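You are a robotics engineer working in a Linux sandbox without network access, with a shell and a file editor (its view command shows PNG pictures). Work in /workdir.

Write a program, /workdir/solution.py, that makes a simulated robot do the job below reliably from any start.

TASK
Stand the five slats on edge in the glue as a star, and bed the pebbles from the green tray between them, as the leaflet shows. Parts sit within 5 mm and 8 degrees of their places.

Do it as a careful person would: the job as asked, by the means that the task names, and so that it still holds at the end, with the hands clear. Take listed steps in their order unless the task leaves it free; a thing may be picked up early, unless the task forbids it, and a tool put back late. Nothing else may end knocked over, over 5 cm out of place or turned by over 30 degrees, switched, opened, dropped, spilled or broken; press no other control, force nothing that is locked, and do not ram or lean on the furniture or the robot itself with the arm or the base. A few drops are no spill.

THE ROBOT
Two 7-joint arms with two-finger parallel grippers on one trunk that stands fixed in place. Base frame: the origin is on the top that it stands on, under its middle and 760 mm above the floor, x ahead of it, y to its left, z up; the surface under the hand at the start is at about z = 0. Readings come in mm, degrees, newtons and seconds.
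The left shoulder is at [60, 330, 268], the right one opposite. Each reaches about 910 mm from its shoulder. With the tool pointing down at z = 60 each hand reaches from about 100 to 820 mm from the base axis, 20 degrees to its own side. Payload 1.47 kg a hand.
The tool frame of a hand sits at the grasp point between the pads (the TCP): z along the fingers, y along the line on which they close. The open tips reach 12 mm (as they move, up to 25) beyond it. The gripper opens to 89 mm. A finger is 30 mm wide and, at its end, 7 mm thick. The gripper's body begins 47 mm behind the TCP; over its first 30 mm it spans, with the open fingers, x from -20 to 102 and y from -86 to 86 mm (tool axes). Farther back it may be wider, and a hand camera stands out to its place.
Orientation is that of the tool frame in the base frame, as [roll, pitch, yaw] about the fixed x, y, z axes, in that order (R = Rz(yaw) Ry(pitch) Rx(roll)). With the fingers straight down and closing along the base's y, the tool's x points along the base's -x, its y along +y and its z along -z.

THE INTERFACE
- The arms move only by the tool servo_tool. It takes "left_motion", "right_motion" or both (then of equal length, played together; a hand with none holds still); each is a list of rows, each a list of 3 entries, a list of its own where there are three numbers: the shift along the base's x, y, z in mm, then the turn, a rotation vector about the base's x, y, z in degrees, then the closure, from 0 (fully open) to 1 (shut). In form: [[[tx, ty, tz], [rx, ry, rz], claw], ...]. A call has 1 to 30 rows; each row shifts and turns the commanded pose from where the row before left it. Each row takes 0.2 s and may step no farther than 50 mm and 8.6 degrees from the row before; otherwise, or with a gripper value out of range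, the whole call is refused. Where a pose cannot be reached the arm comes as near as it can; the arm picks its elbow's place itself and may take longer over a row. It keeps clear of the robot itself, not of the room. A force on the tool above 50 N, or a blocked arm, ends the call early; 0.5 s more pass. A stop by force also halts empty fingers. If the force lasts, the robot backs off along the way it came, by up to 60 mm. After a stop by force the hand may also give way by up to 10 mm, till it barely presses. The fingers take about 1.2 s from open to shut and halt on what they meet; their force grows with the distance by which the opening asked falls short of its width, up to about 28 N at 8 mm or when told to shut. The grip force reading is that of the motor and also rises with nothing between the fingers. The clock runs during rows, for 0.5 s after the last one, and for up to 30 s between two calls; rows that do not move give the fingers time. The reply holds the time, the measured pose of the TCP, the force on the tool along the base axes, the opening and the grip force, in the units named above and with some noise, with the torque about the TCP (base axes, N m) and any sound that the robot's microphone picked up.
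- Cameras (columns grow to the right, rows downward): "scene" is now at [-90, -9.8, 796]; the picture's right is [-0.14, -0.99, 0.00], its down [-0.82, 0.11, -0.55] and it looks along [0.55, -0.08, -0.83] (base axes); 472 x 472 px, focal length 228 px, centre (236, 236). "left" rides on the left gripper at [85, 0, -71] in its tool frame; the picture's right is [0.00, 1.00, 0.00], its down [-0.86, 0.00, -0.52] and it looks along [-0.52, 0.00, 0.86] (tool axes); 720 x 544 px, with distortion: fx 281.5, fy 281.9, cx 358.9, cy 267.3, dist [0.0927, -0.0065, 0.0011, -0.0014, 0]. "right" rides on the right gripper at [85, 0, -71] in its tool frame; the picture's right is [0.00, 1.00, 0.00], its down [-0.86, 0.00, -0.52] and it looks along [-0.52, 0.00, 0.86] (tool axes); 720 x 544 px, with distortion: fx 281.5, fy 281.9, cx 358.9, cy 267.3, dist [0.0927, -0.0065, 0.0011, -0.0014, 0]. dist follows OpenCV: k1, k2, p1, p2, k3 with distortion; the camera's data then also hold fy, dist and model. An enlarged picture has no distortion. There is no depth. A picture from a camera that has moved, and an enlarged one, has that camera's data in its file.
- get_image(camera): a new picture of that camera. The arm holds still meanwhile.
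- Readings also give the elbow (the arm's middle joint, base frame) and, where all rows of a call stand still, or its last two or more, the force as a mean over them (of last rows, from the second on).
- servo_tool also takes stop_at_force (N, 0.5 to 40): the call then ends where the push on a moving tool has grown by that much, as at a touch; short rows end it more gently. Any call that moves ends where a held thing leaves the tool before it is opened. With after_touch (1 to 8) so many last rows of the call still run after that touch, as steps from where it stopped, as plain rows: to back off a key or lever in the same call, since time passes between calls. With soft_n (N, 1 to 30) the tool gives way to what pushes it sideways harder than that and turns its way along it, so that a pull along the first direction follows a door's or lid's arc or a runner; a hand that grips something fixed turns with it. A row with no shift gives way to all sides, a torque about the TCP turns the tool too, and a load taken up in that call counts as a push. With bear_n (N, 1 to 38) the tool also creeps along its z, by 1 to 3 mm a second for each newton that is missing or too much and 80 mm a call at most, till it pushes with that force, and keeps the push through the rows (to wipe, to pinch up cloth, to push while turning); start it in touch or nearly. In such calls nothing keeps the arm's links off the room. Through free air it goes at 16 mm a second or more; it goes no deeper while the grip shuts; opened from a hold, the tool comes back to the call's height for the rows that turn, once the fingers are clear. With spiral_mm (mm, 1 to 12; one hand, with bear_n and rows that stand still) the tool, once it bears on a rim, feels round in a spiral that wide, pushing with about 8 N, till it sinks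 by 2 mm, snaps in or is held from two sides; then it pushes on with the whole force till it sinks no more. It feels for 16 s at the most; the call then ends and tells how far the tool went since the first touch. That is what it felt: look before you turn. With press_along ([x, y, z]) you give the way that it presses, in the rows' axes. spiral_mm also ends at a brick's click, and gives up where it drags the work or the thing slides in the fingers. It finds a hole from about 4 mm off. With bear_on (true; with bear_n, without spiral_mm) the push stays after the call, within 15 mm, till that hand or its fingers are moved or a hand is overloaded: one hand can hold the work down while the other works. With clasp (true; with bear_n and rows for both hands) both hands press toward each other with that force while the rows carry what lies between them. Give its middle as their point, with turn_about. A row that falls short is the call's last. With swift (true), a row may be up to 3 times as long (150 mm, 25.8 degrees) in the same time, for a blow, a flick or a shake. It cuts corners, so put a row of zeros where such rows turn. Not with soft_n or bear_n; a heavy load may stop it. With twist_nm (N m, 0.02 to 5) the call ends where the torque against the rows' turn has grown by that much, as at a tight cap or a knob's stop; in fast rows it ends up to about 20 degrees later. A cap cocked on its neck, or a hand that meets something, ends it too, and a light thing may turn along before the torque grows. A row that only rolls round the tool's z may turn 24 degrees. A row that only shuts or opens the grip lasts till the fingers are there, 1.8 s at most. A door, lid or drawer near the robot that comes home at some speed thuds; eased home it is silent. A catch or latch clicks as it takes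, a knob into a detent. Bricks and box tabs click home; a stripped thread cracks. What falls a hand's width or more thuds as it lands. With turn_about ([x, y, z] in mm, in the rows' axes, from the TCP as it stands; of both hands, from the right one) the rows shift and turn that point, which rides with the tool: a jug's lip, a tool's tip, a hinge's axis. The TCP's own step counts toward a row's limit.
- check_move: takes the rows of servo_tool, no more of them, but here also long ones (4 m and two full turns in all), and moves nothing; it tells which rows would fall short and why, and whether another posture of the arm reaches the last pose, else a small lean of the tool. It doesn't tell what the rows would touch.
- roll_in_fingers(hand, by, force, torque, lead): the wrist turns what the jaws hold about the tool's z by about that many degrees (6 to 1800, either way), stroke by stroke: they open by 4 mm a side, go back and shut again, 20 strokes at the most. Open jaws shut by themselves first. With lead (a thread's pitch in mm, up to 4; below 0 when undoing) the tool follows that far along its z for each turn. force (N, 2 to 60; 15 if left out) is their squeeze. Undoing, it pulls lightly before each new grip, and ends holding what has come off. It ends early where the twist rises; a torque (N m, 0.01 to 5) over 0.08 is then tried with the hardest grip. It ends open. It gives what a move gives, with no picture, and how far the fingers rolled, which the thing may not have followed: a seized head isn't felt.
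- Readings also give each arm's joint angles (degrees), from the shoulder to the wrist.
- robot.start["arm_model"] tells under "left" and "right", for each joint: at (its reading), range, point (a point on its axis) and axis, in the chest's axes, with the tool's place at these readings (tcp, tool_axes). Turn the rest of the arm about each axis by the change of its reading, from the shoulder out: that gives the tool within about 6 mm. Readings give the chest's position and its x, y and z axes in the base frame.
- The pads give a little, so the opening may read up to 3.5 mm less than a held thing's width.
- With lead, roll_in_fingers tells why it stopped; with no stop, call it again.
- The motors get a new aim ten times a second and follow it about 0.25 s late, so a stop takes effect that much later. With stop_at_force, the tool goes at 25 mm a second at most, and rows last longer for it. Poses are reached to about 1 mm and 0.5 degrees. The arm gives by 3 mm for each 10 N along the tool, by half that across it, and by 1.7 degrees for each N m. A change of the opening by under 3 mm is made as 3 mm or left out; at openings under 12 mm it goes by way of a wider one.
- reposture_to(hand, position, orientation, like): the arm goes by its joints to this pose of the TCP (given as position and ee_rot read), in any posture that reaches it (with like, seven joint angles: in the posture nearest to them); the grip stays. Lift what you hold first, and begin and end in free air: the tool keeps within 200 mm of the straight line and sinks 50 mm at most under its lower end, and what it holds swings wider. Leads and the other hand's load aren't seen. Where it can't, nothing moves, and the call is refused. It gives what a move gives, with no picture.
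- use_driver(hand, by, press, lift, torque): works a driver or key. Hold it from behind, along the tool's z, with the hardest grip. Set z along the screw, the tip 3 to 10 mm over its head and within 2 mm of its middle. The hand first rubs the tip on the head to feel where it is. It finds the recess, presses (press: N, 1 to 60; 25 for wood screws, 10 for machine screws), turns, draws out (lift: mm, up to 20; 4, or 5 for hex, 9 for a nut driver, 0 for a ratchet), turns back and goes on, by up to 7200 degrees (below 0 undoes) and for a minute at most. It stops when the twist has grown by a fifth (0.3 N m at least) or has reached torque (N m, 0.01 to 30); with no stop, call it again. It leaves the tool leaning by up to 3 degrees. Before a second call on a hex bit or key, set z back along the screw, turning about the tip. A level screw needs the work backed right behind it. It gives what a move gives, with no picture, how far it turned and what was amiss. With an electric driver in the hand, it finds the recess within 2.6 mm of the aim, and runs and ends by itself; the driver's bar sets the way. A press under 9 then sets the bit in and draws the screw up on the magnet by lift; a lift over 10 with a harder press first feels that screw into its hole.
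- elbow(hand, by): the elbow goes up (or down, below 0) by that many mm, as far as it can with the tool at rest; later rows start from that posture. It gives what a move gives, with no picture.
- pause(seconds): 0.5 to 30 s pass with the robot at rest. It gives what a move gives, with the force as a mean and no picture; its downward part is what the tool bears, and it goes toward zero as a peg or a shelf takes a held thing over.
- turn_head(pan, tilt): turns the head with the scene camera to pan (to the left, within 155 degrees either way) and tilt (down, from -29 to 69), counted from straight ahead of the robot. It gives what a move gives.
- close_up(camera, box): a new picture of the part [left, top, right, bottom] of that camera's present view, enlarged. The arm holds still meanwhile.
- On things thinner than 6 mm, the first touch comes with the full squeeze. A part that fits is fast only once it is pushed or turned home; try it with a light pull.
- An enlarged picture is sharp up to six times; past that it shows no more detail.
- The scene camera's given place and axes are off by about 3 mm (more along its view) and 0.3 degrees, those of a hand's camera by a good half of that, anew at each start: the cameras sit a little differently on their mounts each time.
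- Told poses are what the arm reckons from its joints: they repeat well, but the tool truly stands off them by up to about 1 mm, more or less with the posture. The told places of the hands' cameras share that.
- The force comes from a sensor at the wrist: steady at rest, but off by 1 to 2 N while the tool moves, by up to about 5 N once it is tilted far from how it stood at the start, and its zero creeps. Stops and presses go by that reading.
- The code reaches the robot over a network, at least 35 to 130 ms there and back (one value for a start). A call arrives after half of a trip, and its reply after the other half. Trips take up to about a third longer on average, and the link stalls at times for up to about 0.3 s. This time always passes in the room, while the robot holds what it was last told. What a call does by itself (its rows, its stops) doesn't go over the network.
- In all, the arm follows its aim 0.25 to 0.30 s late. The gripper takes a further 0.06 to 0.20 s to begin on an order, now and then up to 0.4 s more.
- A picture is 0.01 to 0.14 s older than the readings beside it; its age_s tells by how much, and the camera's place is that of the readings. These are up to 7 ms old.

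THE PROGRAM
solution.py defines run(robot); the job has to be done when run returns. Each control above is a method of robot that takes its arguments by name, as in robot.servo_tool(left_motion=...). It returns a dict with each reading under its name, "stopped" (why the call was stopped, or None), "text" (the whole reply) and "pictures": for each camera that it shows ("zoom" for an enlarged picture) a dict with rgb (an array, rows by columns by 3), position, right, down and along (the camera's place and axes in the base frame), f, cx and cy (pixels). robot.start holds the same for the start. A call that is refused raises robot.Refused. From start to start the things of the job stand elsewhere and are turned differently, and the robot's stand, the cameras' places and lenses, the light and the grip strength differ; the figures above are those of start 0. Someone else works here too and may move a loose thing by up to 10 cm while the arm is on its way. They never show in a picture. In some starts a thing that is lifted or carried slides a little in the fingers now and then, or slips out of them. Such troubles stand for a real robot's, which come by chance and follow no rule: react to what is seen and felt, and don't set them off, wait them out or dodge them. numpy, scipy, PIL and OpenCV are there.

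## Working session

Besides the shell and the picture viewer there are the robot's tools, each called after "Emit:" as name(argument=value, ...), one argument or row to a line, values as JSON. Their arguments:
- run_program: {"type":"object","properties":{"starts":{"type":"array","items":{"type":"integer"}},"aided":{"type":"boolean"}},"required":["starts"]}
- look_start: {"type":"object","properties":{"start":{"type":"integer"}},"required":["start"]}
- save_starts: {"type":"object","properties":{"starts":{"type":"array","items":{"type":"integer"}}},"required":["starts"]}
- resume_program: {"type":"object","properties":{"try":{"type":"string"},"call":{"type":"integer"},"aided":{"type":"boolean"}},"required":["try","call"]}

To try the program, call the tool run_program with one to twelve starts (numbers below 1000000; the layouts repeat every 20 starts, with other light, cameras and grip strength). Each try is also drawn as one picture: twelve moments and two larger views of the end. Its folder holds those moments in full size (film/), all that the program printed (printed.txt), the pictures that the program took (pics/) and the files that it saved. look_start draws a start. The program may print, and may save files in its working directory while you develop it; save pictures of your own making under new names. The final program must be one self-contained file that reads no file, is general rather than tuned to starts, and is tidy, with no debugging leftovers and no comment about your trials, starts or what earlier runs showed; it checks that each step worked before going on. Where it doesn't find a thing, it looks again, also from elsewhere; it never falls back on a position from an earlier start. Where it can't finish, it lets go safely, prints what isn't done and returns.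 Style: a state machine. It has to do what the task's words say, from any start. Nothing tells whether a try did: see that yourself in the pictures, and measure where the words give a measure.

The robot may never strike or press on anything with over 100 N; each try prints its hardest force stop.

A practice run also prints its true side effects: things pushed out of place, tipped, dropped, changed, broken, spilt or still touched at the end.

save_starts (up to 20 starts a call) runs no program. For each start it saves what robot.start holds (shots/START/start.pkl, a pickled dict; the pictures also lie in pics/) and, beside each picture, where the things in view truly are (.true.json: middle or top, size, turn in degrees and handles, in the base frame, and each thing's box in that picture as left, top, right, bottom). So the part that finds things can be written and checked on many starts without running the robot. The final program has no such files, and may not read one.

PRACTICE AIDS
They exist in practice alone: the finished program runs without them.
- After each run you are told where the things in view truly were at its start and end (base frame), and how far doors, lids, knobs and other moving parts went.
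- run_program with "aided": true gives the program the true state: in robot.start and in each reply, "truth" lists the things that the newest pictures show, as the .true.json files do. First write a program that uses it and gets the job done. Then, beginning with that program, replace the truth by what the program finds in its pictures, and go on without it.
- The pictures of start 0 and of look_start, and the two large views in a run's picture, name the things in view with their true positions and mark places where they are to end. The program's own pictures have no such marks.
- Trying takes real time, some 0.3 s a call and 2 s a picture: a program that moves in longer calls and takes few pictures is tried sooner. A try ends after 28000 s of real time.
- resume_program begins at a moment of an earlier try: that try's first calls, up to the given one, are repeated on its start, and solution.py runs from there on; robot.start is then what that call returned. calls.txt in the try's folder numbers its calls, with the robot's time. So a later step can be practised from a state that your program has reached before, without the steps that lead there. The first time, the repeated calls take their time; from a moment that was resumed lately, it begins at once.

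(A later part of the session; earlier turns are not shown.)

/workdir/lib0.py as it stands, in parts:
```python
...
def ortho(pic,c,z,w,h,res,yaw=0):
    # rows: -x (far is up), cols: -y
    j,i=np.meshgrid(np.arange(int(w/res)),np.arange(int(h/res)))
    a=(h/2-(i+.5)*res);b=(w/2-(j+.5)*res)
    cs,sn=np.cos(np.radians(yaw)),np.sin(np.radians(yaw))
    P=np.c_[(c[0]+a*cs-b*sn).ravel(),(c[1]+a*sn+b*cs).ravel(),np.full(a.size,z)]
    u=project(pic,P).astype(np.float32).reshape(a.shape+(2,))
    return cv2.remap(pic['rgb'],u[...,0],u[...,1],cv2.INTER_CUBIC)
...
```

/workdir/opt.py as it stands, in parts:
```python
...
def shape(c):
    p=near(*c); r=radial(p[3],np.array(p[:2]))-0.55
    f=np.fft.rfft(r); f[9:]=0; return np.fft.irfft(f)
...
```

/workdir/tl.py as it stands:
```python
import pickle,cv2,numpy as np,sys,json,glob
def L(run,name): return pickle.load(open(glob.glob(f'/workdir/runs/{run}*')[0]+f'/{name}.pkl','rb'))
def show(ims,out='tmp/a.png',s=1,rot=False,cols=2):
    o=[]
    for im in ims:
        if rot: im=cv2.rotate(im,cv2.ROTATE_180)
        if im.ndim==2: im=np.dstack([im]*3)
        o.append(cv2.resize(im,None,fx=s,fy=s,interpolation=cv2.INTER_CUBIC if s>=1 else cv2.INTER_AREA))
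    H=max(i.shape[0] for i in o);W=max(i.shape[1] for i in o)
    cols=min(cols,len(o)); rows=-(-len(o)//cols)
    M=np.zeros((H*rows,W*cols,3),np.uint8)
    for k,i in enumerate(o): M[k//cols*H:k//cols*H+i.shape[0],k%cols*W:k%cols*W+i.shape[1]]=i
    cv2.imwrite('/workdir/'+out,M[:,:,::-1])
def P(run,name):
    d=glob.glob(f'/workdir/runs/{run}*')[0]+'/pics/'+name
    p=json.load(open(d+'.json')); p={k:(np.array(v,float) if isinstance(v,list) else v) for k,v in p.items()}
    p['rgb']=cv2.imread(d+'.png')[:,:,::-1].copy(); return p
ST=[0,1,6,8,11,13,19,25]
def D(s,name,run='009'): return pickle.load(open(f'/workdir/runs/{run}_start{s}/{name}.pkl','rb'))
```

```bash
cd /workdir; python - <<'E'
from tl import *
for n in ('l_board','l_fing','r_peb0'):
    p=D(0,n); print(n,len(p['truth']),[(t['name'],t['centre']) for t in p['truth']][:20]); print({k:v for k,v in p.items() if k not in('rgb','truth')})
print(p['truth'][0])
show([D(s,n)['rgb'][:330] for s in ST[:6] for n in ('l_fing','r_fing')],'tmp/a.png',s=.6,cols=4)
E
grep -rl "glued panel" runs/*/printed.txt runs/*/pics/*.json shots/*/pics/*.json 2>/dev/null | head
```

```text
l_board 16 [('painted slat', [364.0, 277.0, 19.0]), ('painted slat', [360.0, 237.0, 19.0]), ('painted slat', [355.0, 197.0, 19.0]), ('painted slat', [339.0, 176.0, 19.0]), ('painted slat', [346.0, 118.0, 19.0]), ('oval pebble', [504.0, -254.0, 13.0]), ('oval pebble', [450.0, -403.0, 13.0]), ('oval pebble', [509.0, -402.0, 12.0]), ('oval pebble', [395.0, -302.0, 12.0]), ('oval pebble', [509.0, -349.0, 12.0]), ('oval pebble', [396.0, -201.0, 12.0]), ('oval pebble', [508.0, -202.0, 12.0]), ('oval pebble', [393.0, -253.0, 12.0]), ('oval pebble', [396.0, -403.0, 12.0]), ('oval pebble', [449.0, -303.0, 12.0]), ('oval pebble', [448.0, -253.0, 12.0])]
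{'position': array([346.8, -27.7, 299.8]), 'right': array([ 0.0028,  1.    , -0.0011]), 'down': array([ 0.9877, -0.0025,  0.1565]), 'along': array([ 0.1565, -0.0015, -0.9877]), 'f': 689.0, 'cx': 364.0, 'cy': 379.5, 'age_s': 0.018, 'hand': 'left', 'read': {}}
l_fing 16 [('painted slat', [364.0, 277.0, 19.0]), ('painted slat', [360.0, 237.0, 19.0]), ('painted slat', [355.0, 197.0, 19.0]), ('painted slat', [339.0, 176.0, 19.0]), ('painted slat', [346.0, 118.0, 19.0]), ('oval pebble', [504.0, -254.0, 13.0]), ('oval pebble', [450.0, -403.0, 13.0]), ('oval pebble', [509.0, -402.0, 12.0]), ('oval pebble', [395.0, -302.0, 12.0]), ('oval pebble', [509.0, -349.0, 12.0]), ('oval pebble', [396.0, -201.0, 12.0]), ('oval pebble', [508.0, -202.0, 12.0]), ('oval pebble', [393.0, -253.0, 12.0]), ('oval pebble', [396.0, -403.0, 12.0]), ('oval pebble', [449.0, -303.0, 12.0]), ('oval pebble', [448.0, -253.0, 12.0])]
{'position': array([251.7, -28.4, 161. ]), 'right': array([6.0e-04, 1.0e+00, 1.9e-03]), 'down': array([ 0.8582, -0.0015,  0.5133]), 'along': array([ 0.5133,  0.0013, -0.8582]), 'f': 583.5, 'cx': 356.9, 'cy': 187.5, 'age_s': 0.038, 'hand': 'left', 'read': {}}
r_peb0 16 [('painted slat', [364.0, 277.0, 19.0]), ('painted slat', [360.0, 237.0, 19.0]), ('painted slat', [355.0, 197.0, 19.0]), ('painted slat', [339.0, 176.0, 19.0]), ('painted slat', [346.0, 118.0, 19.0]), ('oval pebble', [504.0, -254.0, 13.0]), ('oval pebble', [450.0, -403.0, 13.0]), ('oval pebble', [509.0, -402.0, 12.0]), ('oval pebble', [395.0, -302.0, 12.0]), ('oval pebble', [509.0, -349.0, 12.0]), ('oval pebble', [396.0, -201.0, 12.0]), ('oval pebble', [508.0, -202.0, 12.0]), ('oval pebble', [393.0, -253.0, 12.0]), ('oval pebble', [396.0, -403.0, 12.0]), ('oval pebble', [449.0, -303.0, 12.0]), ('oval pebble', [448.0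, -253.0, 12.0])]
{'position': array([ 563.4, -255.4,  261. ]), 'right': array([-0.0034,  1.    , -0.0055]), 'down': array([ 0.9938,  0.0027, -0.111 ]), 'along': array([-0.111 , -0.0057, -0.9938]), 'f': 2712.6, 'cx': 349.3, 'cy': 597.4, 'age_s': 0.018, 'hand': 'right', 'read': {}}
{'name': 'painted slat', 'centre': [364.0, 277.0, 19.0], 'size': [8.0, 110.0, 21.0], 'yaw': -97.0, 'tilt': 0, 'foot_top_z': [8.0, 29.0]}
```

View /workdir/tmp/a.png

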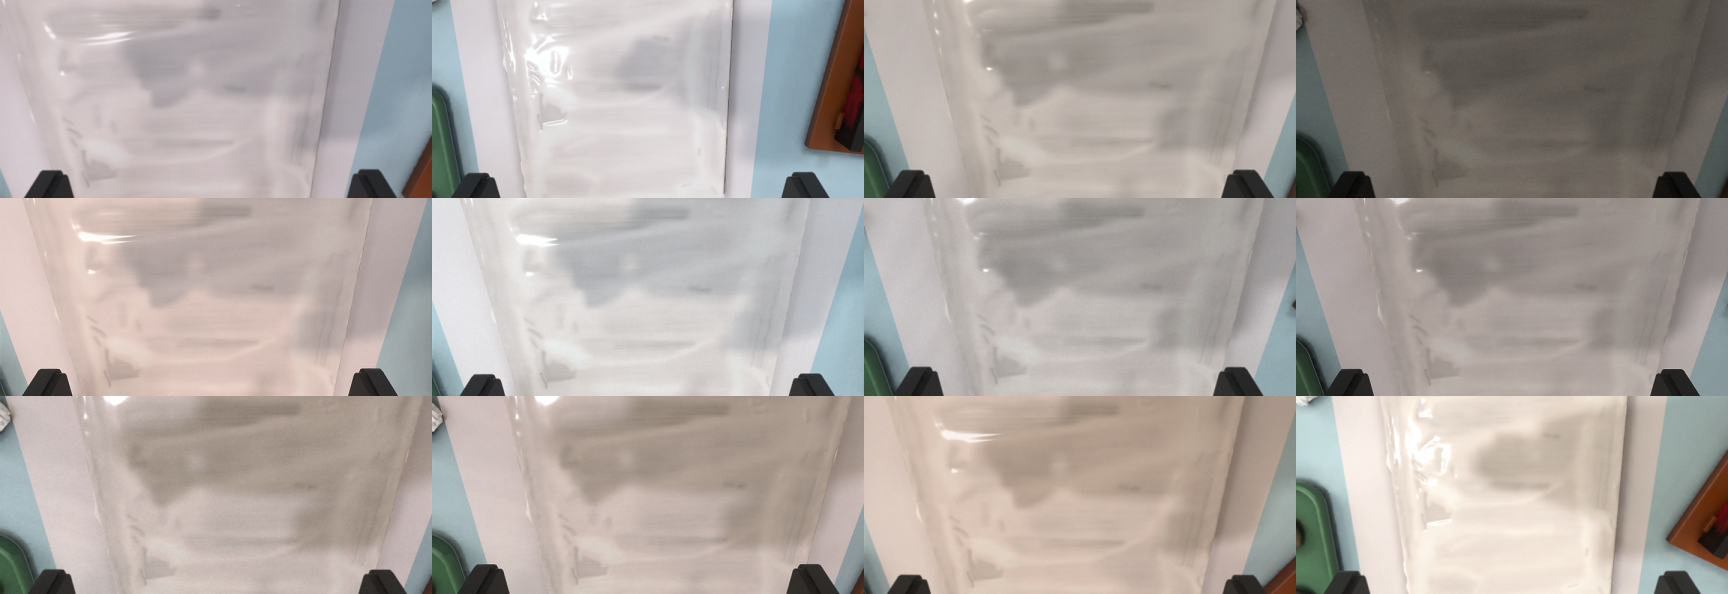

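```bash
cd /workdir; for s in 0 13 6; do cat runs/009_start$s/printed.txt | cut -c1-330; echo; done; sed -n 1,60p runs/009_start0/calls.txt | cut -c1-260
```

```text
park r [ 400. -400.  280.] -> [ 399.5 -399.8  279.8] rot err [-0.1 -0.2 -0. ] F [-0.5, -0.2, 0.2] op 88.9 gf 0.0 j7 153.2 t 1.3  
survey l [420.  40. 280.] -> [420.   39.4 280.6] rot err [ 0. -0. -0.] F [0.2, -0.1, -0.5] op 88.9 gf 0.0 j7 -141.4 t 2.7  
[]
board l [397.2 -29.  202.3] -> [398.4 -28.2 202. ] rot err [ 0.   0.1 -0.1] F [-0.8, 0.2, -0.6] op 88.9 gf 0.1 j7 -139.8 t 8.8  
rack l [416.1 193.2 209.4] -> [417.2 193.8 209.5] rot err [-0.1  0.   0. ] F [-0.4, -0.1, -0.2] op 88.9 gf 0.1 j7 -169.6 t 12.8  
tray r [ 480. -279.  260.] -> [ 479.9 -278.8  259.6] rot err [-0.1  0.  -0. ] F [0.2, -0.2, 0.2] op 88.9 gf 0.1 j7 175.4 t 24.8  
board r [397.2 -29.  202.3] -> [397.6 -28.7 202.5] rot err [-0.3 -0.2  0.1] F [0.4, 0.1, 0.4] op 88.9 gf 0.0 j7 175.4 t 27.3  
11 []

park r [ 400. -400.  280.] -> [ 400.2 -400.3  280.1] rot err [0.1 0.  0.1] F [0.4, -0.4, 0.0] op 88.7 gf 0.0 j7 147.6 t 1.2  
survey l [420.  40. 280.] -> [419.8  39.7 279.3] rot err [-0.  0. -0.] F [0.2, 0.1, 0.1] op 88.7 gf 0.0 j7 -141.1 t 2.4  
[]
board l [397.2 -43.  202.3] -> [397.7 -42.2 201.9] rot err [-0.2 -0.1  0.1] F [-0.1, 0.2, -0.1] op 88.7 gf 0.1 j7 -140.6 t 8.8  
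rack l [445.8 160.1 209.4] -> [446.6 160.6 209.3] rot err [-0.  -0.  -0.3] F [-0.1, 0.1, 0.1] op 88.7 gf 0.1 j7 -175.3 t 13.3  
tray r [ 480. -293.  260.] -> [ 480.5 -291.9  260.1] rot err [-0.   0.2  0.1] F [0.0, -0.1, -0.3] op 88.7 gf 0.1 j7 166.8 t 23.8  
board r [397.2 -43.  202.3] -> [397.  -42.9 201.5] rot err [-0.   0.1  0.2] F [-0.4, 0.5, -0.6] op 88.7 gf 0.1 j7 175.2 t 26.4  
11 []

park r [ 400. -400.  280.] -> [ 400.7 -399.   280.1] rot err [ 0. -0. -0.] F [-0.1, -0.2, -0.6] op 88.7 gf 0.1 j7 -156.2 t 2.8  
survey l [420.  40. 280.] -> [419.9  39.9 279.8] rot err [ 0. -0. -0.] F [-0.3, 0.2, -0.3] op 88.7 gf 0.1 j7 -139.9 t 4.5  
[]
board l [397.2  57.4 202.3] -> [397.9  57.7 202.2] rot err [ 0.1  0.1 -0.1] F [0.6, -0.4, 0.0] op 88.7 gf 0.0 j7 -154.4 t 11.0  
rack l [393.9 296.3 209.4] -> [394.1 296.9 209.2] rot err [-0.1 -0.1 -0.1] F [0.4, 0.2, -0.5] op 88.7 gf 0.1 j7 -160.6 t 15.2  
tray r [ 480.  -192.6  260. ] -> [ 479.5 -193.2  260.5] rot err [ 0.  -0.1 -0. ] F [-0.3, 0.0, -0.4] op 88.7 gf 0.0 j7 -146.3 t 27.2  
board r [397.2  57.4 202.3] -> [397.3  57.  202.6] rot err [ 0.2  0.3 -0.1] F [0.2, -0.2, 0.1] op 88.7 gf 0.1 j7 -157.2 t 29.9  
11 []

1 1.3 s servo_tool
2 2.7 s servo_tool
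3 2.7 s get_image
4 5.7 s servo_tool
5 5.8 s get_image
6 8.8 s servo_tool
7 8.9 s close_up
8 10.5 s servo_tool
9 10.6 s close_up
10 12.8 s servo_tool
11 12.8 s close_up
12 16.3 s servo_tool
13 16.4 s close_up
14 17.6 s servo_tool
15 17.6 s close_up
16 18.9 s servo_tool
17 18.9 s close_up
18 19.9 s servo_tool
19 19.9 s close_up
20 21.2 s servo_tool
21 21.2 s close_up
22 23.3 s servo_tool
23 24.8 s servo_tool
24 24.9 s get_image
25 25.0 s close_up
26 27.3 s servo_tool
27 27.4 s close_up
28 28.4 s servo_tool
29 28.4 s close_up
30 31.2 s servo_tool
31 31.3 s get_image
32 32.6 s servo_tool
33 32.7 s get_image
34 34.3 s servo_tool
35 34.4 s close_up
36 36.1 s servo_tool
37 36.2 s close_up
38 37.4 s servo_tool
39 37.4 s close_up
40 39.0 s servo_tool
41 39.1 s close_up
42 40.7 s servo_tool
43 40.7 s close_up
44 42.6 s servo_tool
45 42.6 s close_up
46 44.1 s servo_tool
47 44.1 s close_up
48 45.8 s servo_tool
49 45.8 s close_up
50 47.4 s servo_tool
51 47.5 s close_up
52 48.9 s servo_tool
53 48.9 s close_up
54 50.1 s servo_tool
55 50.2 s close_up
```

```bash
cd /workdir; python - <<'E'
from tl import *
from lib0 import *
M0=np.array([[0,1,0],[-.8563,0,-.5165],[-.5165,0,.8563]])
for s in range(0,20,3):
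    st=pickle.load(open(f'shots/{s}/start.pkl','rb'))
    for h in('left','right'):
        p=st['pictures'][h]; R=Rot.from_euler('xyz',st[h+'_ee_rot'],degrees=True).as_matrix()
        A=np.array([p['right'],p['down'],p['along']])
        print(s,h,(np.array(p['position'])-st[h+'_position']-R@[85,0,-70.7]).round(1),Rot.from_matrix(A.T@M0@R.T).as_rotvec(degrees=True).round(2),st[h+'_joint angles'][6],st[h+'_position'],st[h+'_ee_rot'],p['f'],p['cx'],p['cy'])
ims=[]
for s in (0,1,6):
  for n in('l_fing','r_fing'):
    p=D(s,n); im=p['rgb']; ims.append(np.hstack([im[260:380,20:150],im[260:380,560:690]]))
show(ims,s=3,cols=2)
E
```

```text
0 left [0.6 0.4 0.1] [-0.11 -0.03 -0.07] -150.1 [451.3, 103.3, 239.0] [180.0, 0.0, -179.9] 281.5 358.9 267.3
0 right [ 1.7 -1.4 -0. ] [-0.1  -0.01 -0.04] 163.3 [492.8, -417.0, 291.0] [-180.0, 0.0, 180.0] 281.5 358.9 267.3
3 left [ 0.6 -0.7 -0.2] [-0.03 -0.01  0.04] -148.5 [454.7, 87.5, 273.6] [-180.0, 0.0, -180.0] 281.5 358.9 267.3
3 right [-1.  -1.6 -0. ] [-0.06  0.04  0.08] -135.9 [412.6, -275.3, 330.7] [-180.0, 0.0, 179.9] 281.5 358.9 267.3
6 left [-0.2 -0.7 -0.2] [-0.02  0.01  0.03] -138.4 [365.2, 142.2, 333.7] [180.0, 0.1, 180.0] 281.5 358.9 267.3
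6 right [-1.8 -0.5 -0.1] [-0.03  0.01  0.06] -138.8 [421.8, -190.4, 265.9] [180.0, 0.1, 180.0] 281.5 358.9 267.3
9 left [0.1 0.8 0. ] [-0.03  0.04 -0.05] -142.2 [462.5, 28.4, 296.4] [-180.0, 0.0, -179.9] 281.5 358.9 267.3
9 right [2.  0.4 0.1] [-0.04  0.04  0.03] 152.9 [363.1, -373.3, 313.6] [-180.0, 0.0, 180.0] 281.5 358.9 267.3
12 left [-0.3  0.5 -0.1] [-0.02 -0.08  0.06] -140.5 [386.9, 60.4, 287.1] [-180.0, 0.0, 179.9] 281.5 358.9 267.3
12 right [ 1.4  0.8 -0.1] [-0.08 -0.05 -0.02] -138.1 [400.6, -231.4, 296.0] [-180.0, 0.1, -180.0] 281.5 358.9 267.3
15 left [0.7 0.2 0. ] [-0.03 -0.06 -0.04] -140.6 [502.5, 15.4, 272.4] [180.0, 0.0, -180.0] 281.5 358.9 267.3
15 right [ 0.5 -2.  -0.1] [-0.02 -0.05 -0.04] 149.0 [438.4, -467.2, 288.9] [180.0, 0.0, 180.0] 281.5 358.9 267.3
18 left [-0.1  0.7 -0.2] [-0.09  0.06  0.16] -141.0 [387.0, 59.3, 318.9] [-179.9, 0.1, 179.9] 281.5 358.9 267.3
18 right [ 1.6  0.5 -0.1] [-0.05 -0.    0.13] -149.0 [409.8, -331.6, 266.9] [-180.0, 0.0, -180.0] 281.5 358.9 267.3
```

View /workdir/tmp/a.png

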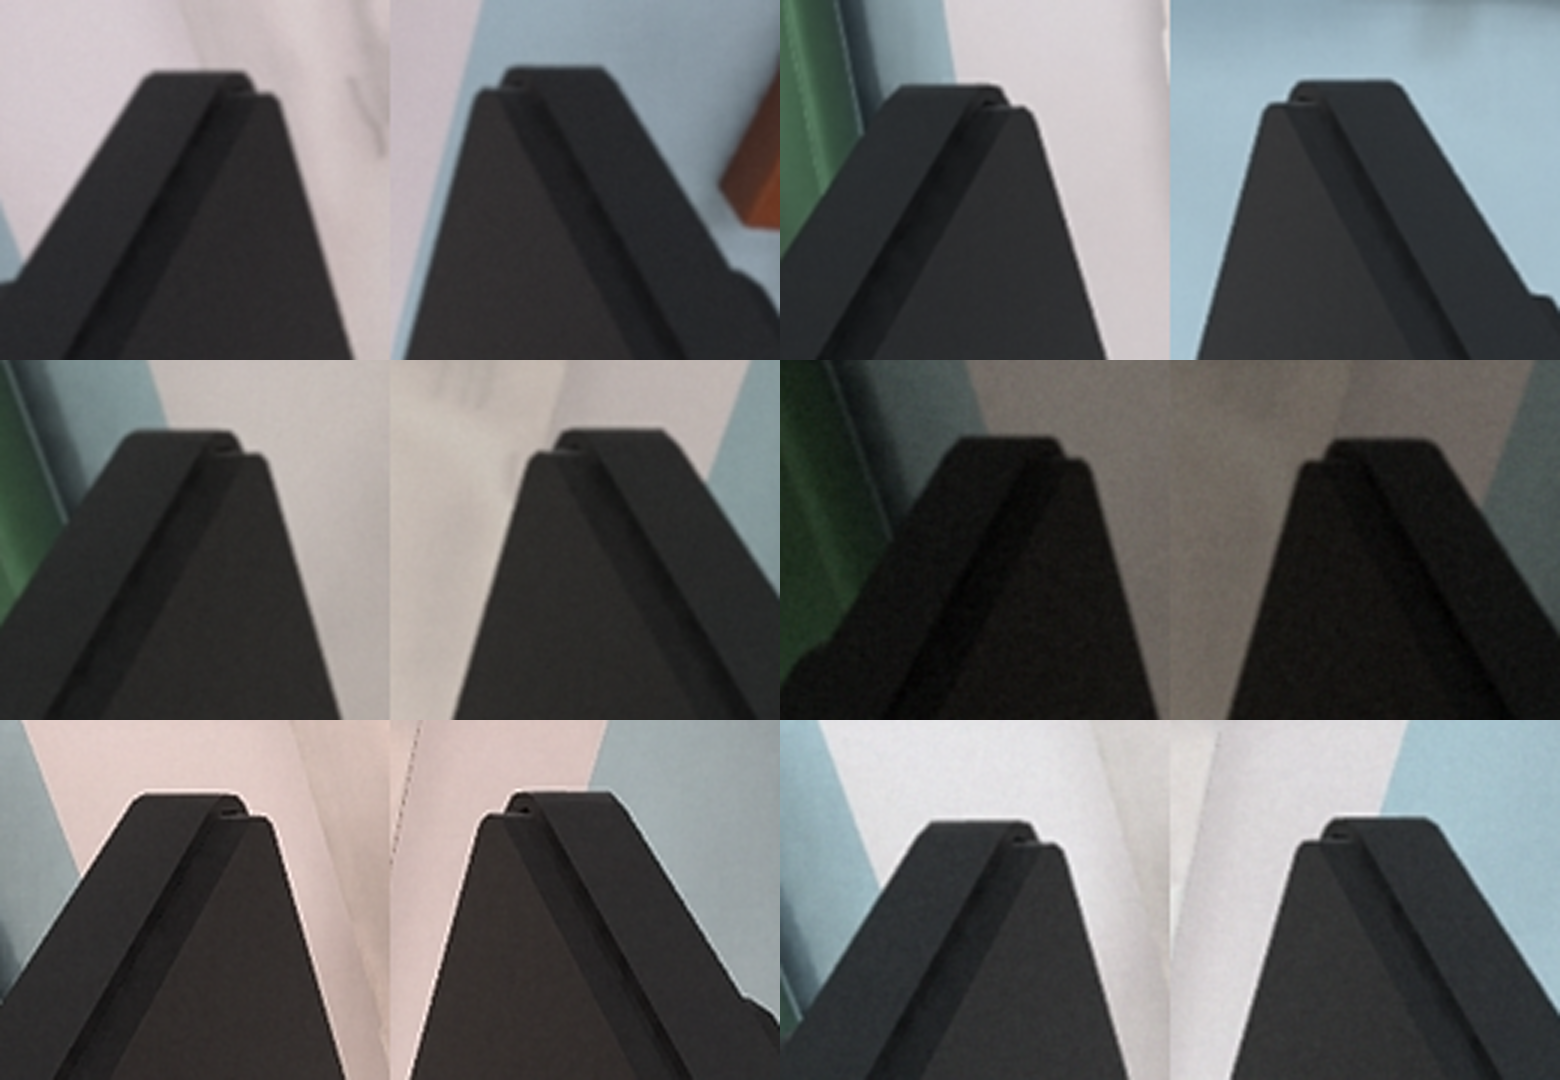

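```bash
cd /workdir; cat > an6.py <<'E'
from tl import *
from lib0 import *
M0=np.array([[0,1,0],[-.8563,0,-.5165],[-.5165,0,.8563]])
def tips(p):
    g=cv2.GaussianBlur(p['rgb'].astype(np.float32).mean(2),(0,0),.7)
    out=[]
    for sx in(-1,1):
        x=sx*.465+np.linspace(-.07,.07,281); y=.17+np.linspace(-.05,.07,241)
        X,Y=np.meshgrid(x,y)
        w=cv2.remap(g,(X*p['f']+p['cx']).astype(np.float32),(Y*p['f']+p['cy']).astype(np.float32),cv2.INTER_LINEAR)
        dark=np.median(w[-30:,110:170]); 
        light=np.median(w[:20,100:180])
        m=(w<(dark+light)/2).astype(np.uint8)
        n,lab=cv2.connectedComponents(m); m=lab==lab[-10,140]
        width=m.sum(1); top=np.argmax(width>=40)
        ii,jj=np.nonzero(m[top+30:top+60])
        out.append([x[0]+jj.mean()*.0005,y[top],width[top+30:top+60].mean()*.0005])
    return np.array(out)
if __name__=='__main__':
  A=[]
  for s in ST:
    for n in('l_fing','r_fing'):
        p=D(s,n); t=tips(p); z=100/(t[1,0]-t[0,0]); P=np.array([t[:,0].mean()*z,t[:,1].mean()*z,z]); A.append(P)
        print(s,n,t.round(4).tolist(),P.round(2),'roll %.2f'%np.degrees((t[1,1]-t[0,1])/(t[1,0]-t[0,0])))
  A=np.array(A); print(A.mean(0),A.std(0), A.mean(0)@M0+[85,0,-70.7])
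E
python an6.py
```

```text
0 l_fing [[-0.4624, 0.165, 0.0907], [0.4402, 0.162, 0.0899]] [ -1.23  18.11 110.78] roll -0.19
0 r_fing [[-0.484, 0.17, 0.1025], [0.4455, 0.1705, 0.0917]] [ -2.07  18.32 107.59] roll 0.03
1 l_fing [[-0.4776, 0.1635, 0.1052], [0.4731, 0.163, 0.0957]] [ -0.24  17.17 105.19] roll -0.03
1 r_fing [[-0.4668, 0.1585, 0.1064], [0.4658, 0.169, 0.0919]] [-5.0000e-02  1.7560e+01  1.0723e+02] roll 0.65
6 l_fing [[-0.4678, 0.166, 0.0928], [0.4438, 0.165, 0.0927]] [ -1.31  18.15 109.7 ] roll -0.06
6 r_fing [[-0.4616, 0.1815, 0.0936], [0.4653, 0.1795, 0.0936]] [  0.2   19.47 107.88] roll -0.12
8 l_fing [[-0.4546, 0.1605, 0.0997], [0.4461, 0.161, 0.0898]] [ -0.47  17.85 111.02] roll 0.03
8 r_fing [[-0.4584, 0.1665, 0.102], [0.4609, 0.167, 0.0925]] [  0.13  18.14 108.78] roll 0.03
11 l_fing [[-0.489, 0.151, 0.0597], [0.4723, 0.174, 0.094]] [ -0.87  16.9  104.02] roll 1.37
11 r_fing [[-0.4735, 0.15, 0.1068], [0.4639, 0.1585, 0.0928]] [ -0.51  16.45 106.68] roll 0.52
13 l_fing [[-0.4786, 0.189, 0.0951], [0.4719, 0.1885, 0.0997]] [ -0.35  19.86 105.2 ] roll -0.03
13 r_fing [[-0.5005, 0.12, 0.0379], [0.4696, 0.1785, 0.0921]] [ -1.59  15.39 103.09] roll 3.46
19 l_fing [[-0.4535, 0.173, 0.0926], [0.4638, 0.171, 0.0941]] [  0.56  18.75 109.02] roll -0.12
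19 r_fing [[-0.5111, 0.12, 0.0467], [0.4529, 0.1615, 0.0915]] [ -3.02  14.6  103.73] roll 2.47
25 l_fing [[-0.4696, 0.1725, 0.0959], [0.4669, 0.17, 0.0946]] [ -0.14  18.29 106.79] roll -0.15
25 r_fing [[-0.4568, 0.1695, 0.1043], [0.4756, 0.1685, 0.0945]] [  1.01  18.13 107.25] roll -0.06
[ -0.6224348   17.69615707 107.12130257] [0.99393281 1.31921089 2.33825145] [14.51862792 -0.6224348  11.88790627]
```

```bash
cd /workdir; python - <<'E'
from tl import *
from lib0 import *
ims=[]
for s in ST:
    p=D(s,'r_board'); c=p['position'][:2]+[10,0]
    o=ortho(p,c,8,190,230,.5).astype(np.float32); w=np.median(o[100:-100,100:-100].reshape(-1,3),0)
    ims.append(np.clip((o/w-.55)*400,0,255).astype(np.uint8))
show(ims,cols=4)
E
```

```text
(no output)
```

View /workdir/tmp/a.png

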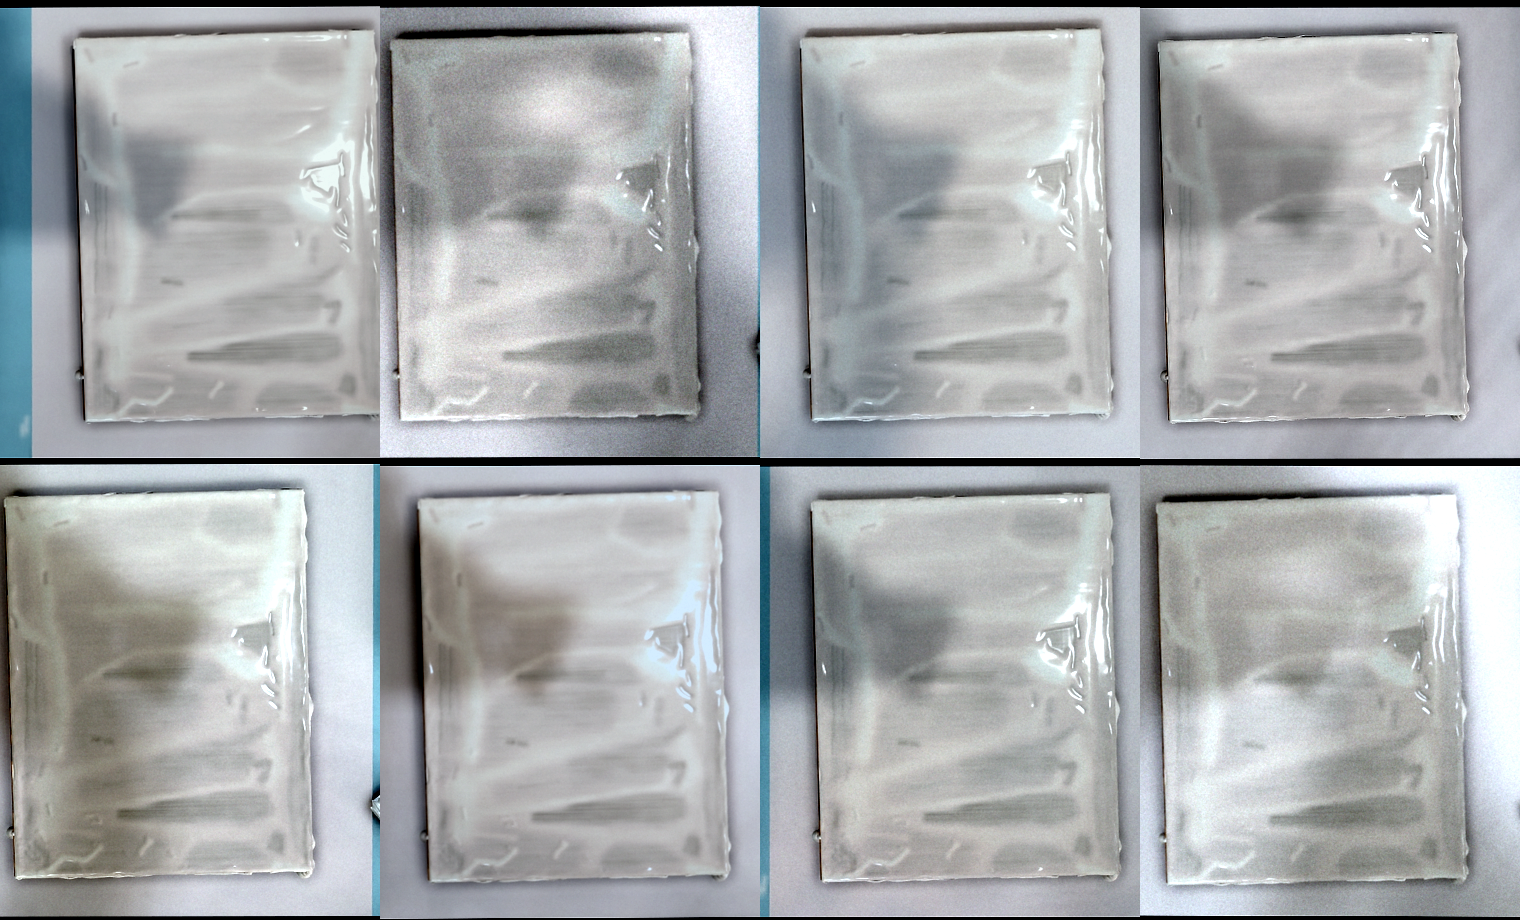

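```bash
cd /workdir; cat > vis.py <<'E'
import cv2
import numpy as np
from scipy import ndimage
from scipy.spatial.transform import Rotation

DOWN = np.diag([-1.0, 1.0, -1.0])
MOUNT = np.array([85.0, 0.0, -70.7])
MOUNT_AXES = np.array([[0, 1, 0], [-0.8563, 0, -0.5165], [-0.5165, 0, 0.8563]])
GLUE_Z = 8.3

def heading(deg):
    a = np.radians(deg)
    return np.stack([np.cos(a), np.sin(a)], -1)

def turned(points, deg):
    """Plane points turned about the origin."""
    p = np.asarray(points, float)
    c, s = np.cos(np.radians(deg)), np.sin(np.radians(deg))
    return np.stack([c * p[..., 0] - s * p[..., 1], s * p[..., 0] + c * p[..., 1]], -1)

def wrap(deg, period=360.0):
    return (deg + period / 2) % period - period / 2

def at_height(points, z):
    p = np.asarray(points, float)
    return np.concatenate([p, np.broadcast_to(z, p.shape[:-1])[..., None]], -1)

def peak(values):
    """Place of the highest value along the last axis, between samples."""
    i = np.clip(np.argmax(values, -1), 1, values.shape[-1] - 2)[..., None]
    a, b, c = (np.take_along_axis(values, i + k, -1)[..., 0] for k in (-1, 0, 1))
    return i[..., 0] + np.clip((a - c) / np.minimum(2 * (a - 2 * b + c), -1e-9), -1, 1)

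class View:
    """A picture and the camera that took it."""

    def __init__(self, picture, position=None, white=1.0):
        self.image = picture["rgb"].astype(np.float32) / np.float32(white)
        self.position = np.array(picture["position"] if position is None else position, float)
        self.axes = np.array([picture[k] for k in ("right", "down", "along")], float)
        self.focal = np.array([picture["f"], picture.get("fy", picture["f"])], float)
        self.centre = np.array([picture["cx"], picture["cy"]], float)
        self.dist = picture.get("dist")

    def pixels(self, points):
        q = (np.asarray(points, float) - self.position) @ self.axes.T
        x, y = (q[..., k] / np.maximum(q[..., 2], 1.0) for k in (0, 1))
        if self.dist is not None:
            k1, k2, p1, p2, k3 = self.dist
            r = np.minimum(x * x + y * y, 4.0)
            g = 1 + k1 * r + k2 * r ** 2 + k3 * r ** 3
            x, y = (x * g + 2 * p1 * x * y + p2 * (r + 2 * x * x),
                    y * g + p1 * (r + 2 * y * y) + 2 * p2 * x * y)
        return np.stack([x, y], -1) * self.focal + self.centre

    def at(self, pixels):
        uv = pixels.reshape(-1, pixels.shape[-2], 2).astype(np.float32)
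        return cv2.remap(self.image, uv, None, cv2.INTER_LINEAR, borderMode=cv2.BORDER_REPLICATE).reshape(pixels.shape[:-1] + (3,))

    def colours(self, points):
        return self.at(self.pixels(points))

    def sees(self, points):
        uv = self.pixels(points)
        return ((uv >= 0) & (uv <= np.array(self.image.shape[1::-1]) - 1)).all(-1)

def grid(centre, half, step, yaw=0.0):
    a, b = (np.arange(-int(h / step), int(h / step) + 1) * step for h in half)
    return np.asarray(centre)[:2] + turned(np.stack(np.meshgrid(a, b, indexing="ij"), -1), yaw)

def fingertips(view):
    """Where the middle between the open fingertips lies in the camera's axes."""
    offsets = np.linspace(-0.05, 0.05, 201)
    found = []
    for side in (-1, 1):
        def edge(x, y, way):
            points = np.stack([x, y], -1)[:, None] + offsets[:, None] * np.array(way)
            shade = view.at(points * view.focal + view.centre).mean(-1)
            rise = ndimage.gaussian_filter1d(np.log(shade.mean(0) + 0.1 * view.image.mean()), 3, order=1)
            return np.interp(peak(rise), np.arange(len(offsets)), offsets)
        x, y = side * 0.462, 0.168
        for _ in range(2):
            down = np.linspace(0.025, 0.06, 20)
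            inner = edge(x - side * (0.033 + 0.3 * down), y + down, (-side, 0))
            outer = edge(x + side * (0.028 + 0.65 * down), y + down, (side, 0))
            x += side * (outer - inner) / 2
            y -= edge(x + side * np.linspace(-0.005, 0.02, 12), np.full(12, y), (0, -1))
        found.append((x, y, inner + outer))
    found = np.array(found)
    return found
E
python - <<'E'
from tl import *
from vis import *
A=[]
for s in ST:
    for n in('l_fing','r_fing'):
        p=D(s,n); t=fingertips(View(p)); z=100/(t[1,0]-t[0,0]); P=np.array([t[:,0].mean()*z,t[:,1].mean()*z,z]); A.append(P)
        print(s,n,t.round(4).tolist(),P.round(2),'roll %.2f'%np.degrees((t[1,1]-t[0,1])/(t[1,0]-t[0,0])))
A=np.array(A); print(A.mean(0),A.std(0), A.mean(0)@MOUNT_AXES+MOUNT)
E
```

```text
0 l_fing [[-0.4611, 0.1649, 0.0071], [0.438, 0.1622, 0.0066]] [ -1.28  18.19 111.22] roll -0.18
0 r_fing [[-0.4528, 0.1726, -0.0374], [0.4438, 0.1698, 0.0082]] [ -0.5   19.09 111.52] roll -0.18
1 l_fing [[-0.4454, 0.1646, -0.0381], [0.4717, 0.1634, 0.0133]] [  1.44  17.88 109.04] roll -0.07
1 r_fing [[-0.4445, 0.168, 0.008], [0.4645, 0.1692, 0.0085]] [  1.1   18.55 110.01] roll 0.07
6 l_fing [[-0.4664, 0.166, 0.01], [0.442, 0.1647, 0.0087]] [ -1.34  18.2  110.08] roll -0.08
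6 r_fing [[-0.46, 0.1816, 0.0103], [0.4637, 0.1795, 0.0103]] [  0.2   19.55 108.26] roll -0.13
8 l_fing [[-0.4453, 0.1607, 0.0061], [0.4446, 0.1615, 0.0065]] [-4.0000e-02  1.8100e+01  1.1238e+02] roll 0.06
8 r_fing [[-0.4499, 0.1663, 0.0096], [0.4594, 0.1667, 0.0095]] [  0.52  18.31 109.97] roll 0.02
11 l_fing [[-0.4297, 0.1739, -0.0405], [0.4709, 0.1743, 0.0117]] [  2.28  19.33 111.04] roll 0.02
11 r_fing [[-0.4282, 0.1592, -0.0399], [0.4625, 0.1583, 0.0103]] [  1.93  17.82 112.26] roll -0.05
13 l_fing [[-0.4771, 0.1892, 0.0123], [0.4677, 0.1896, 0.0132]] [ -0.5   20.05 105.84] roll 0.02
13 r_fing [[-0.4585, 0.178, 0.0106], [0.468, 0.1781, 0.0104]] [  0.51  19.21 107.94] roll 0.01
19 l_fing [[-0.452, 0.1727, 0.0092], [0.4622, 0.1706, 0.0113]] [  0.55  18.78 109.38] roll -0.13
19 r_fing [[-0.46, 0.1589, 0.0107], [0.4514, 0.1613, 0.0086]] [ -0.47  17.56 109.72] roll 0.15
25 l_fing [[-0.4674, 0.1726, 0.0114], [0.4653, 0.1703, 0.012]] [ -0.11  18.38 107.21] roll -0.14
25 r_fing [[-0.4467, 0.1695, 0.0089], [0.4742, 0.1691, 0.0112]] [  1.49  18.38 108.59] roll -0.02
[  0.36090276  18.5866154  109.6551677 ] [1.04284954 0.66682943 1.75907658] [12.44738711  0.36090276 13.59773325]
```

```bash
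cd /workdir; python - <<'E'
from tl import *
from vis import *
SH={0:0,1:0,6:100,8:-50,11:50,13:0,19:0,25:0}
np.set_printoptions(suppress=True,linewidth=200)
for s in ST:
    o=[]
    for n in('r_survey','r_tray','r_board','r_fing','r_low2'):
        v=View(D(s,n)); g=at_height(grid([400,-80+SH[s]],(25,25),2),8); m=v.sees(g)
        o.append(np.median(v.colours(g)[m],0).round() if m.sum()>20 else None)
    print(s,*o)
    w=o[2]
    v=View(D(s,'r_tray'),white=w); T=[t for t in D(s,'r_low2')['truth'] if 'oval' in t['name']]
    for t in T[1::3]+T[10:]:
        c=np.median(v.colours(at_height(grid(t['centre'],(5,5),1),14)).reshape(-1,3),0)
        print('   ',t['size'],c.round(2),end='')
    print(' tray',np.median(v.colours(at_height(grid([450,-302+SH[s]],(60,100),2),4)).reshape(-1,3),0).round(2))
show([ortho for ortho in [np.clip(View(D(s,'r_tray')).colours(at_height(grid([450,-302+SH[s]],(110,160),.7),12)),0,255).astype(np.uint8)[::-1,::-1] for s in ST]],cols=3)
E
```

```text
0 [234. 230. 231.] [200. 199. 200.] [232. 227. 227.] [219. 213. 212.] [230. 226. 227.]
    [28.0, 24.0, 18.0] [0.41 0.23 0.2 ]    [28.0, 23.0, 17.0] [0.61 0.58 0.48]    [26.0, 20.0, 16.0] [0.21 0.22 0.22]    [22.0, 21.0, 15.0] [0.38 0.41 0.44]    [22.0, 21.0, 15.0] [0.38 0.41 0.44] tray [0.35 0.45 0.38]
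1 [119. 111. 102.] None [109. 102.  95.] [113. 106.  97.] [128. 121. 111.]
    [28.0, 24.0, 18.0] [0.47 0.24 0.18]    [28.0, 23.0, 17.0] [0.72 0.66 0.52]    [26.0, 20.0, 16.0] [0.14 0.14 0.14]    [22.0, 21.0, 15.0] [0.36 0.38 0.4 ]    [22.0, 21.0, 15.0] [0.36 0.38 0.4 ] tray [0.26 0.4  0.29]
6 [235. 232. 229.] None [229. 225. 223.] [217. 213. 210.] [247. 246. 244.]
    [28.0, 24.0, 18.0] [0.4  0.22 0.19]    [28.0, 23.0, 17.0] [0.62 0.59 0.49]    [26.0, 20.0, 16.0] [0.17 0.18 0.19]    [22.0, 21.0, 15.0] [0.38 0.41 0.45]    [22.0, 21.0, 15.0] [0.38 0.41 0.45] tray [0.25 0.38 0.3 ]
8 [201. 189. 183.] None [210. 197. 191.] [180. 169. 163.] [226. 216. 208.]
    [28.0, 24.0, 18.0] [0.46 0.25 0.21]    [28.0, 23.0, 17.0] [0.67 0.63 0.51]    [26.0, 20.0, 16.0] [0.21 0.21 0.21]    [22.0, 21.0, 15.0] [0.41 0.44 0.46]    [22.0, 21.0, 15.0] [0.41 0.44 0.46] tray [0.3  0.41 0.33]
11 [230. 214. 204.] None [198. 184. 175.] [209. 195. 186.] [246. 234. 224.]
    [28.0, 24.0, 18.0] [0.46 0.25 0.21]    [28.0, 23.0, 17.0] [0.71 0.66 0.53]    [26.0, 20.0, 16.0] [0.2 0.2 0.2]    [22.0, 21.0, 15.0] [0.45 0.47 0.48]    [22.0, 21.0, 15.0] [0.45 0.47 0.48] tray [0.28 0.42 0.31]
13 [252. 241. 228.] None [248. 236. 224.] [243. 230. 217.] [252. 241. 231.]
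    [28.0, 24.0, 18.0] [0.48 0.27 0.22]    [28.0, 23.0, 17.0] [0.71 0.66 0.54]    [26.0, 20.0, 16.0] [0.23 0.23 0.23]    [22.0, 21.0, 15.0] [0.44 0.45 0.46]    [22.0, 21.0, 15.0] [0.44 0.45 0.46] tray [0.34 0.45 0.36]
19 [209. 205. 196.] [185. 186. 178.] [196. 192. 183.] [192. 188. 179.] [219. 216. 206.]
    [28.0, 24.0, 18.0] [0.43 0.24 0.2 ]    [28.0, 23.0, 17.0] [0.69 0.65 0.53]    [26.0, 20.0, 16.0] [0.22 0.22 0.23]    [22.0, 21.0, 15.0] [0.39 0.42 0.45]    [22.0, 21.0, 15.0] [0.39 0.42 0.45] tray [0.33 0.43 0.36]
25 [226. 208. 192.] None [174. 158. 143.] [216. 198. 183.] [226. 211. 195.]
    [28.0, 24.0, 18.0] [0.58 0.32 0.26]    [28.0, 23.0, 17.0] [0.82 0.78 0.63]    [26.0, 20.0, 16.0] [0.21 0.21 0.2 ]    [22.0, 21.0, 15.0] [0.45 0.48 0.5 ]    [22.0, 21.0, 15.0] [0.45 0.48 0.5 ] tray [0.35 0.51 0.39]
```

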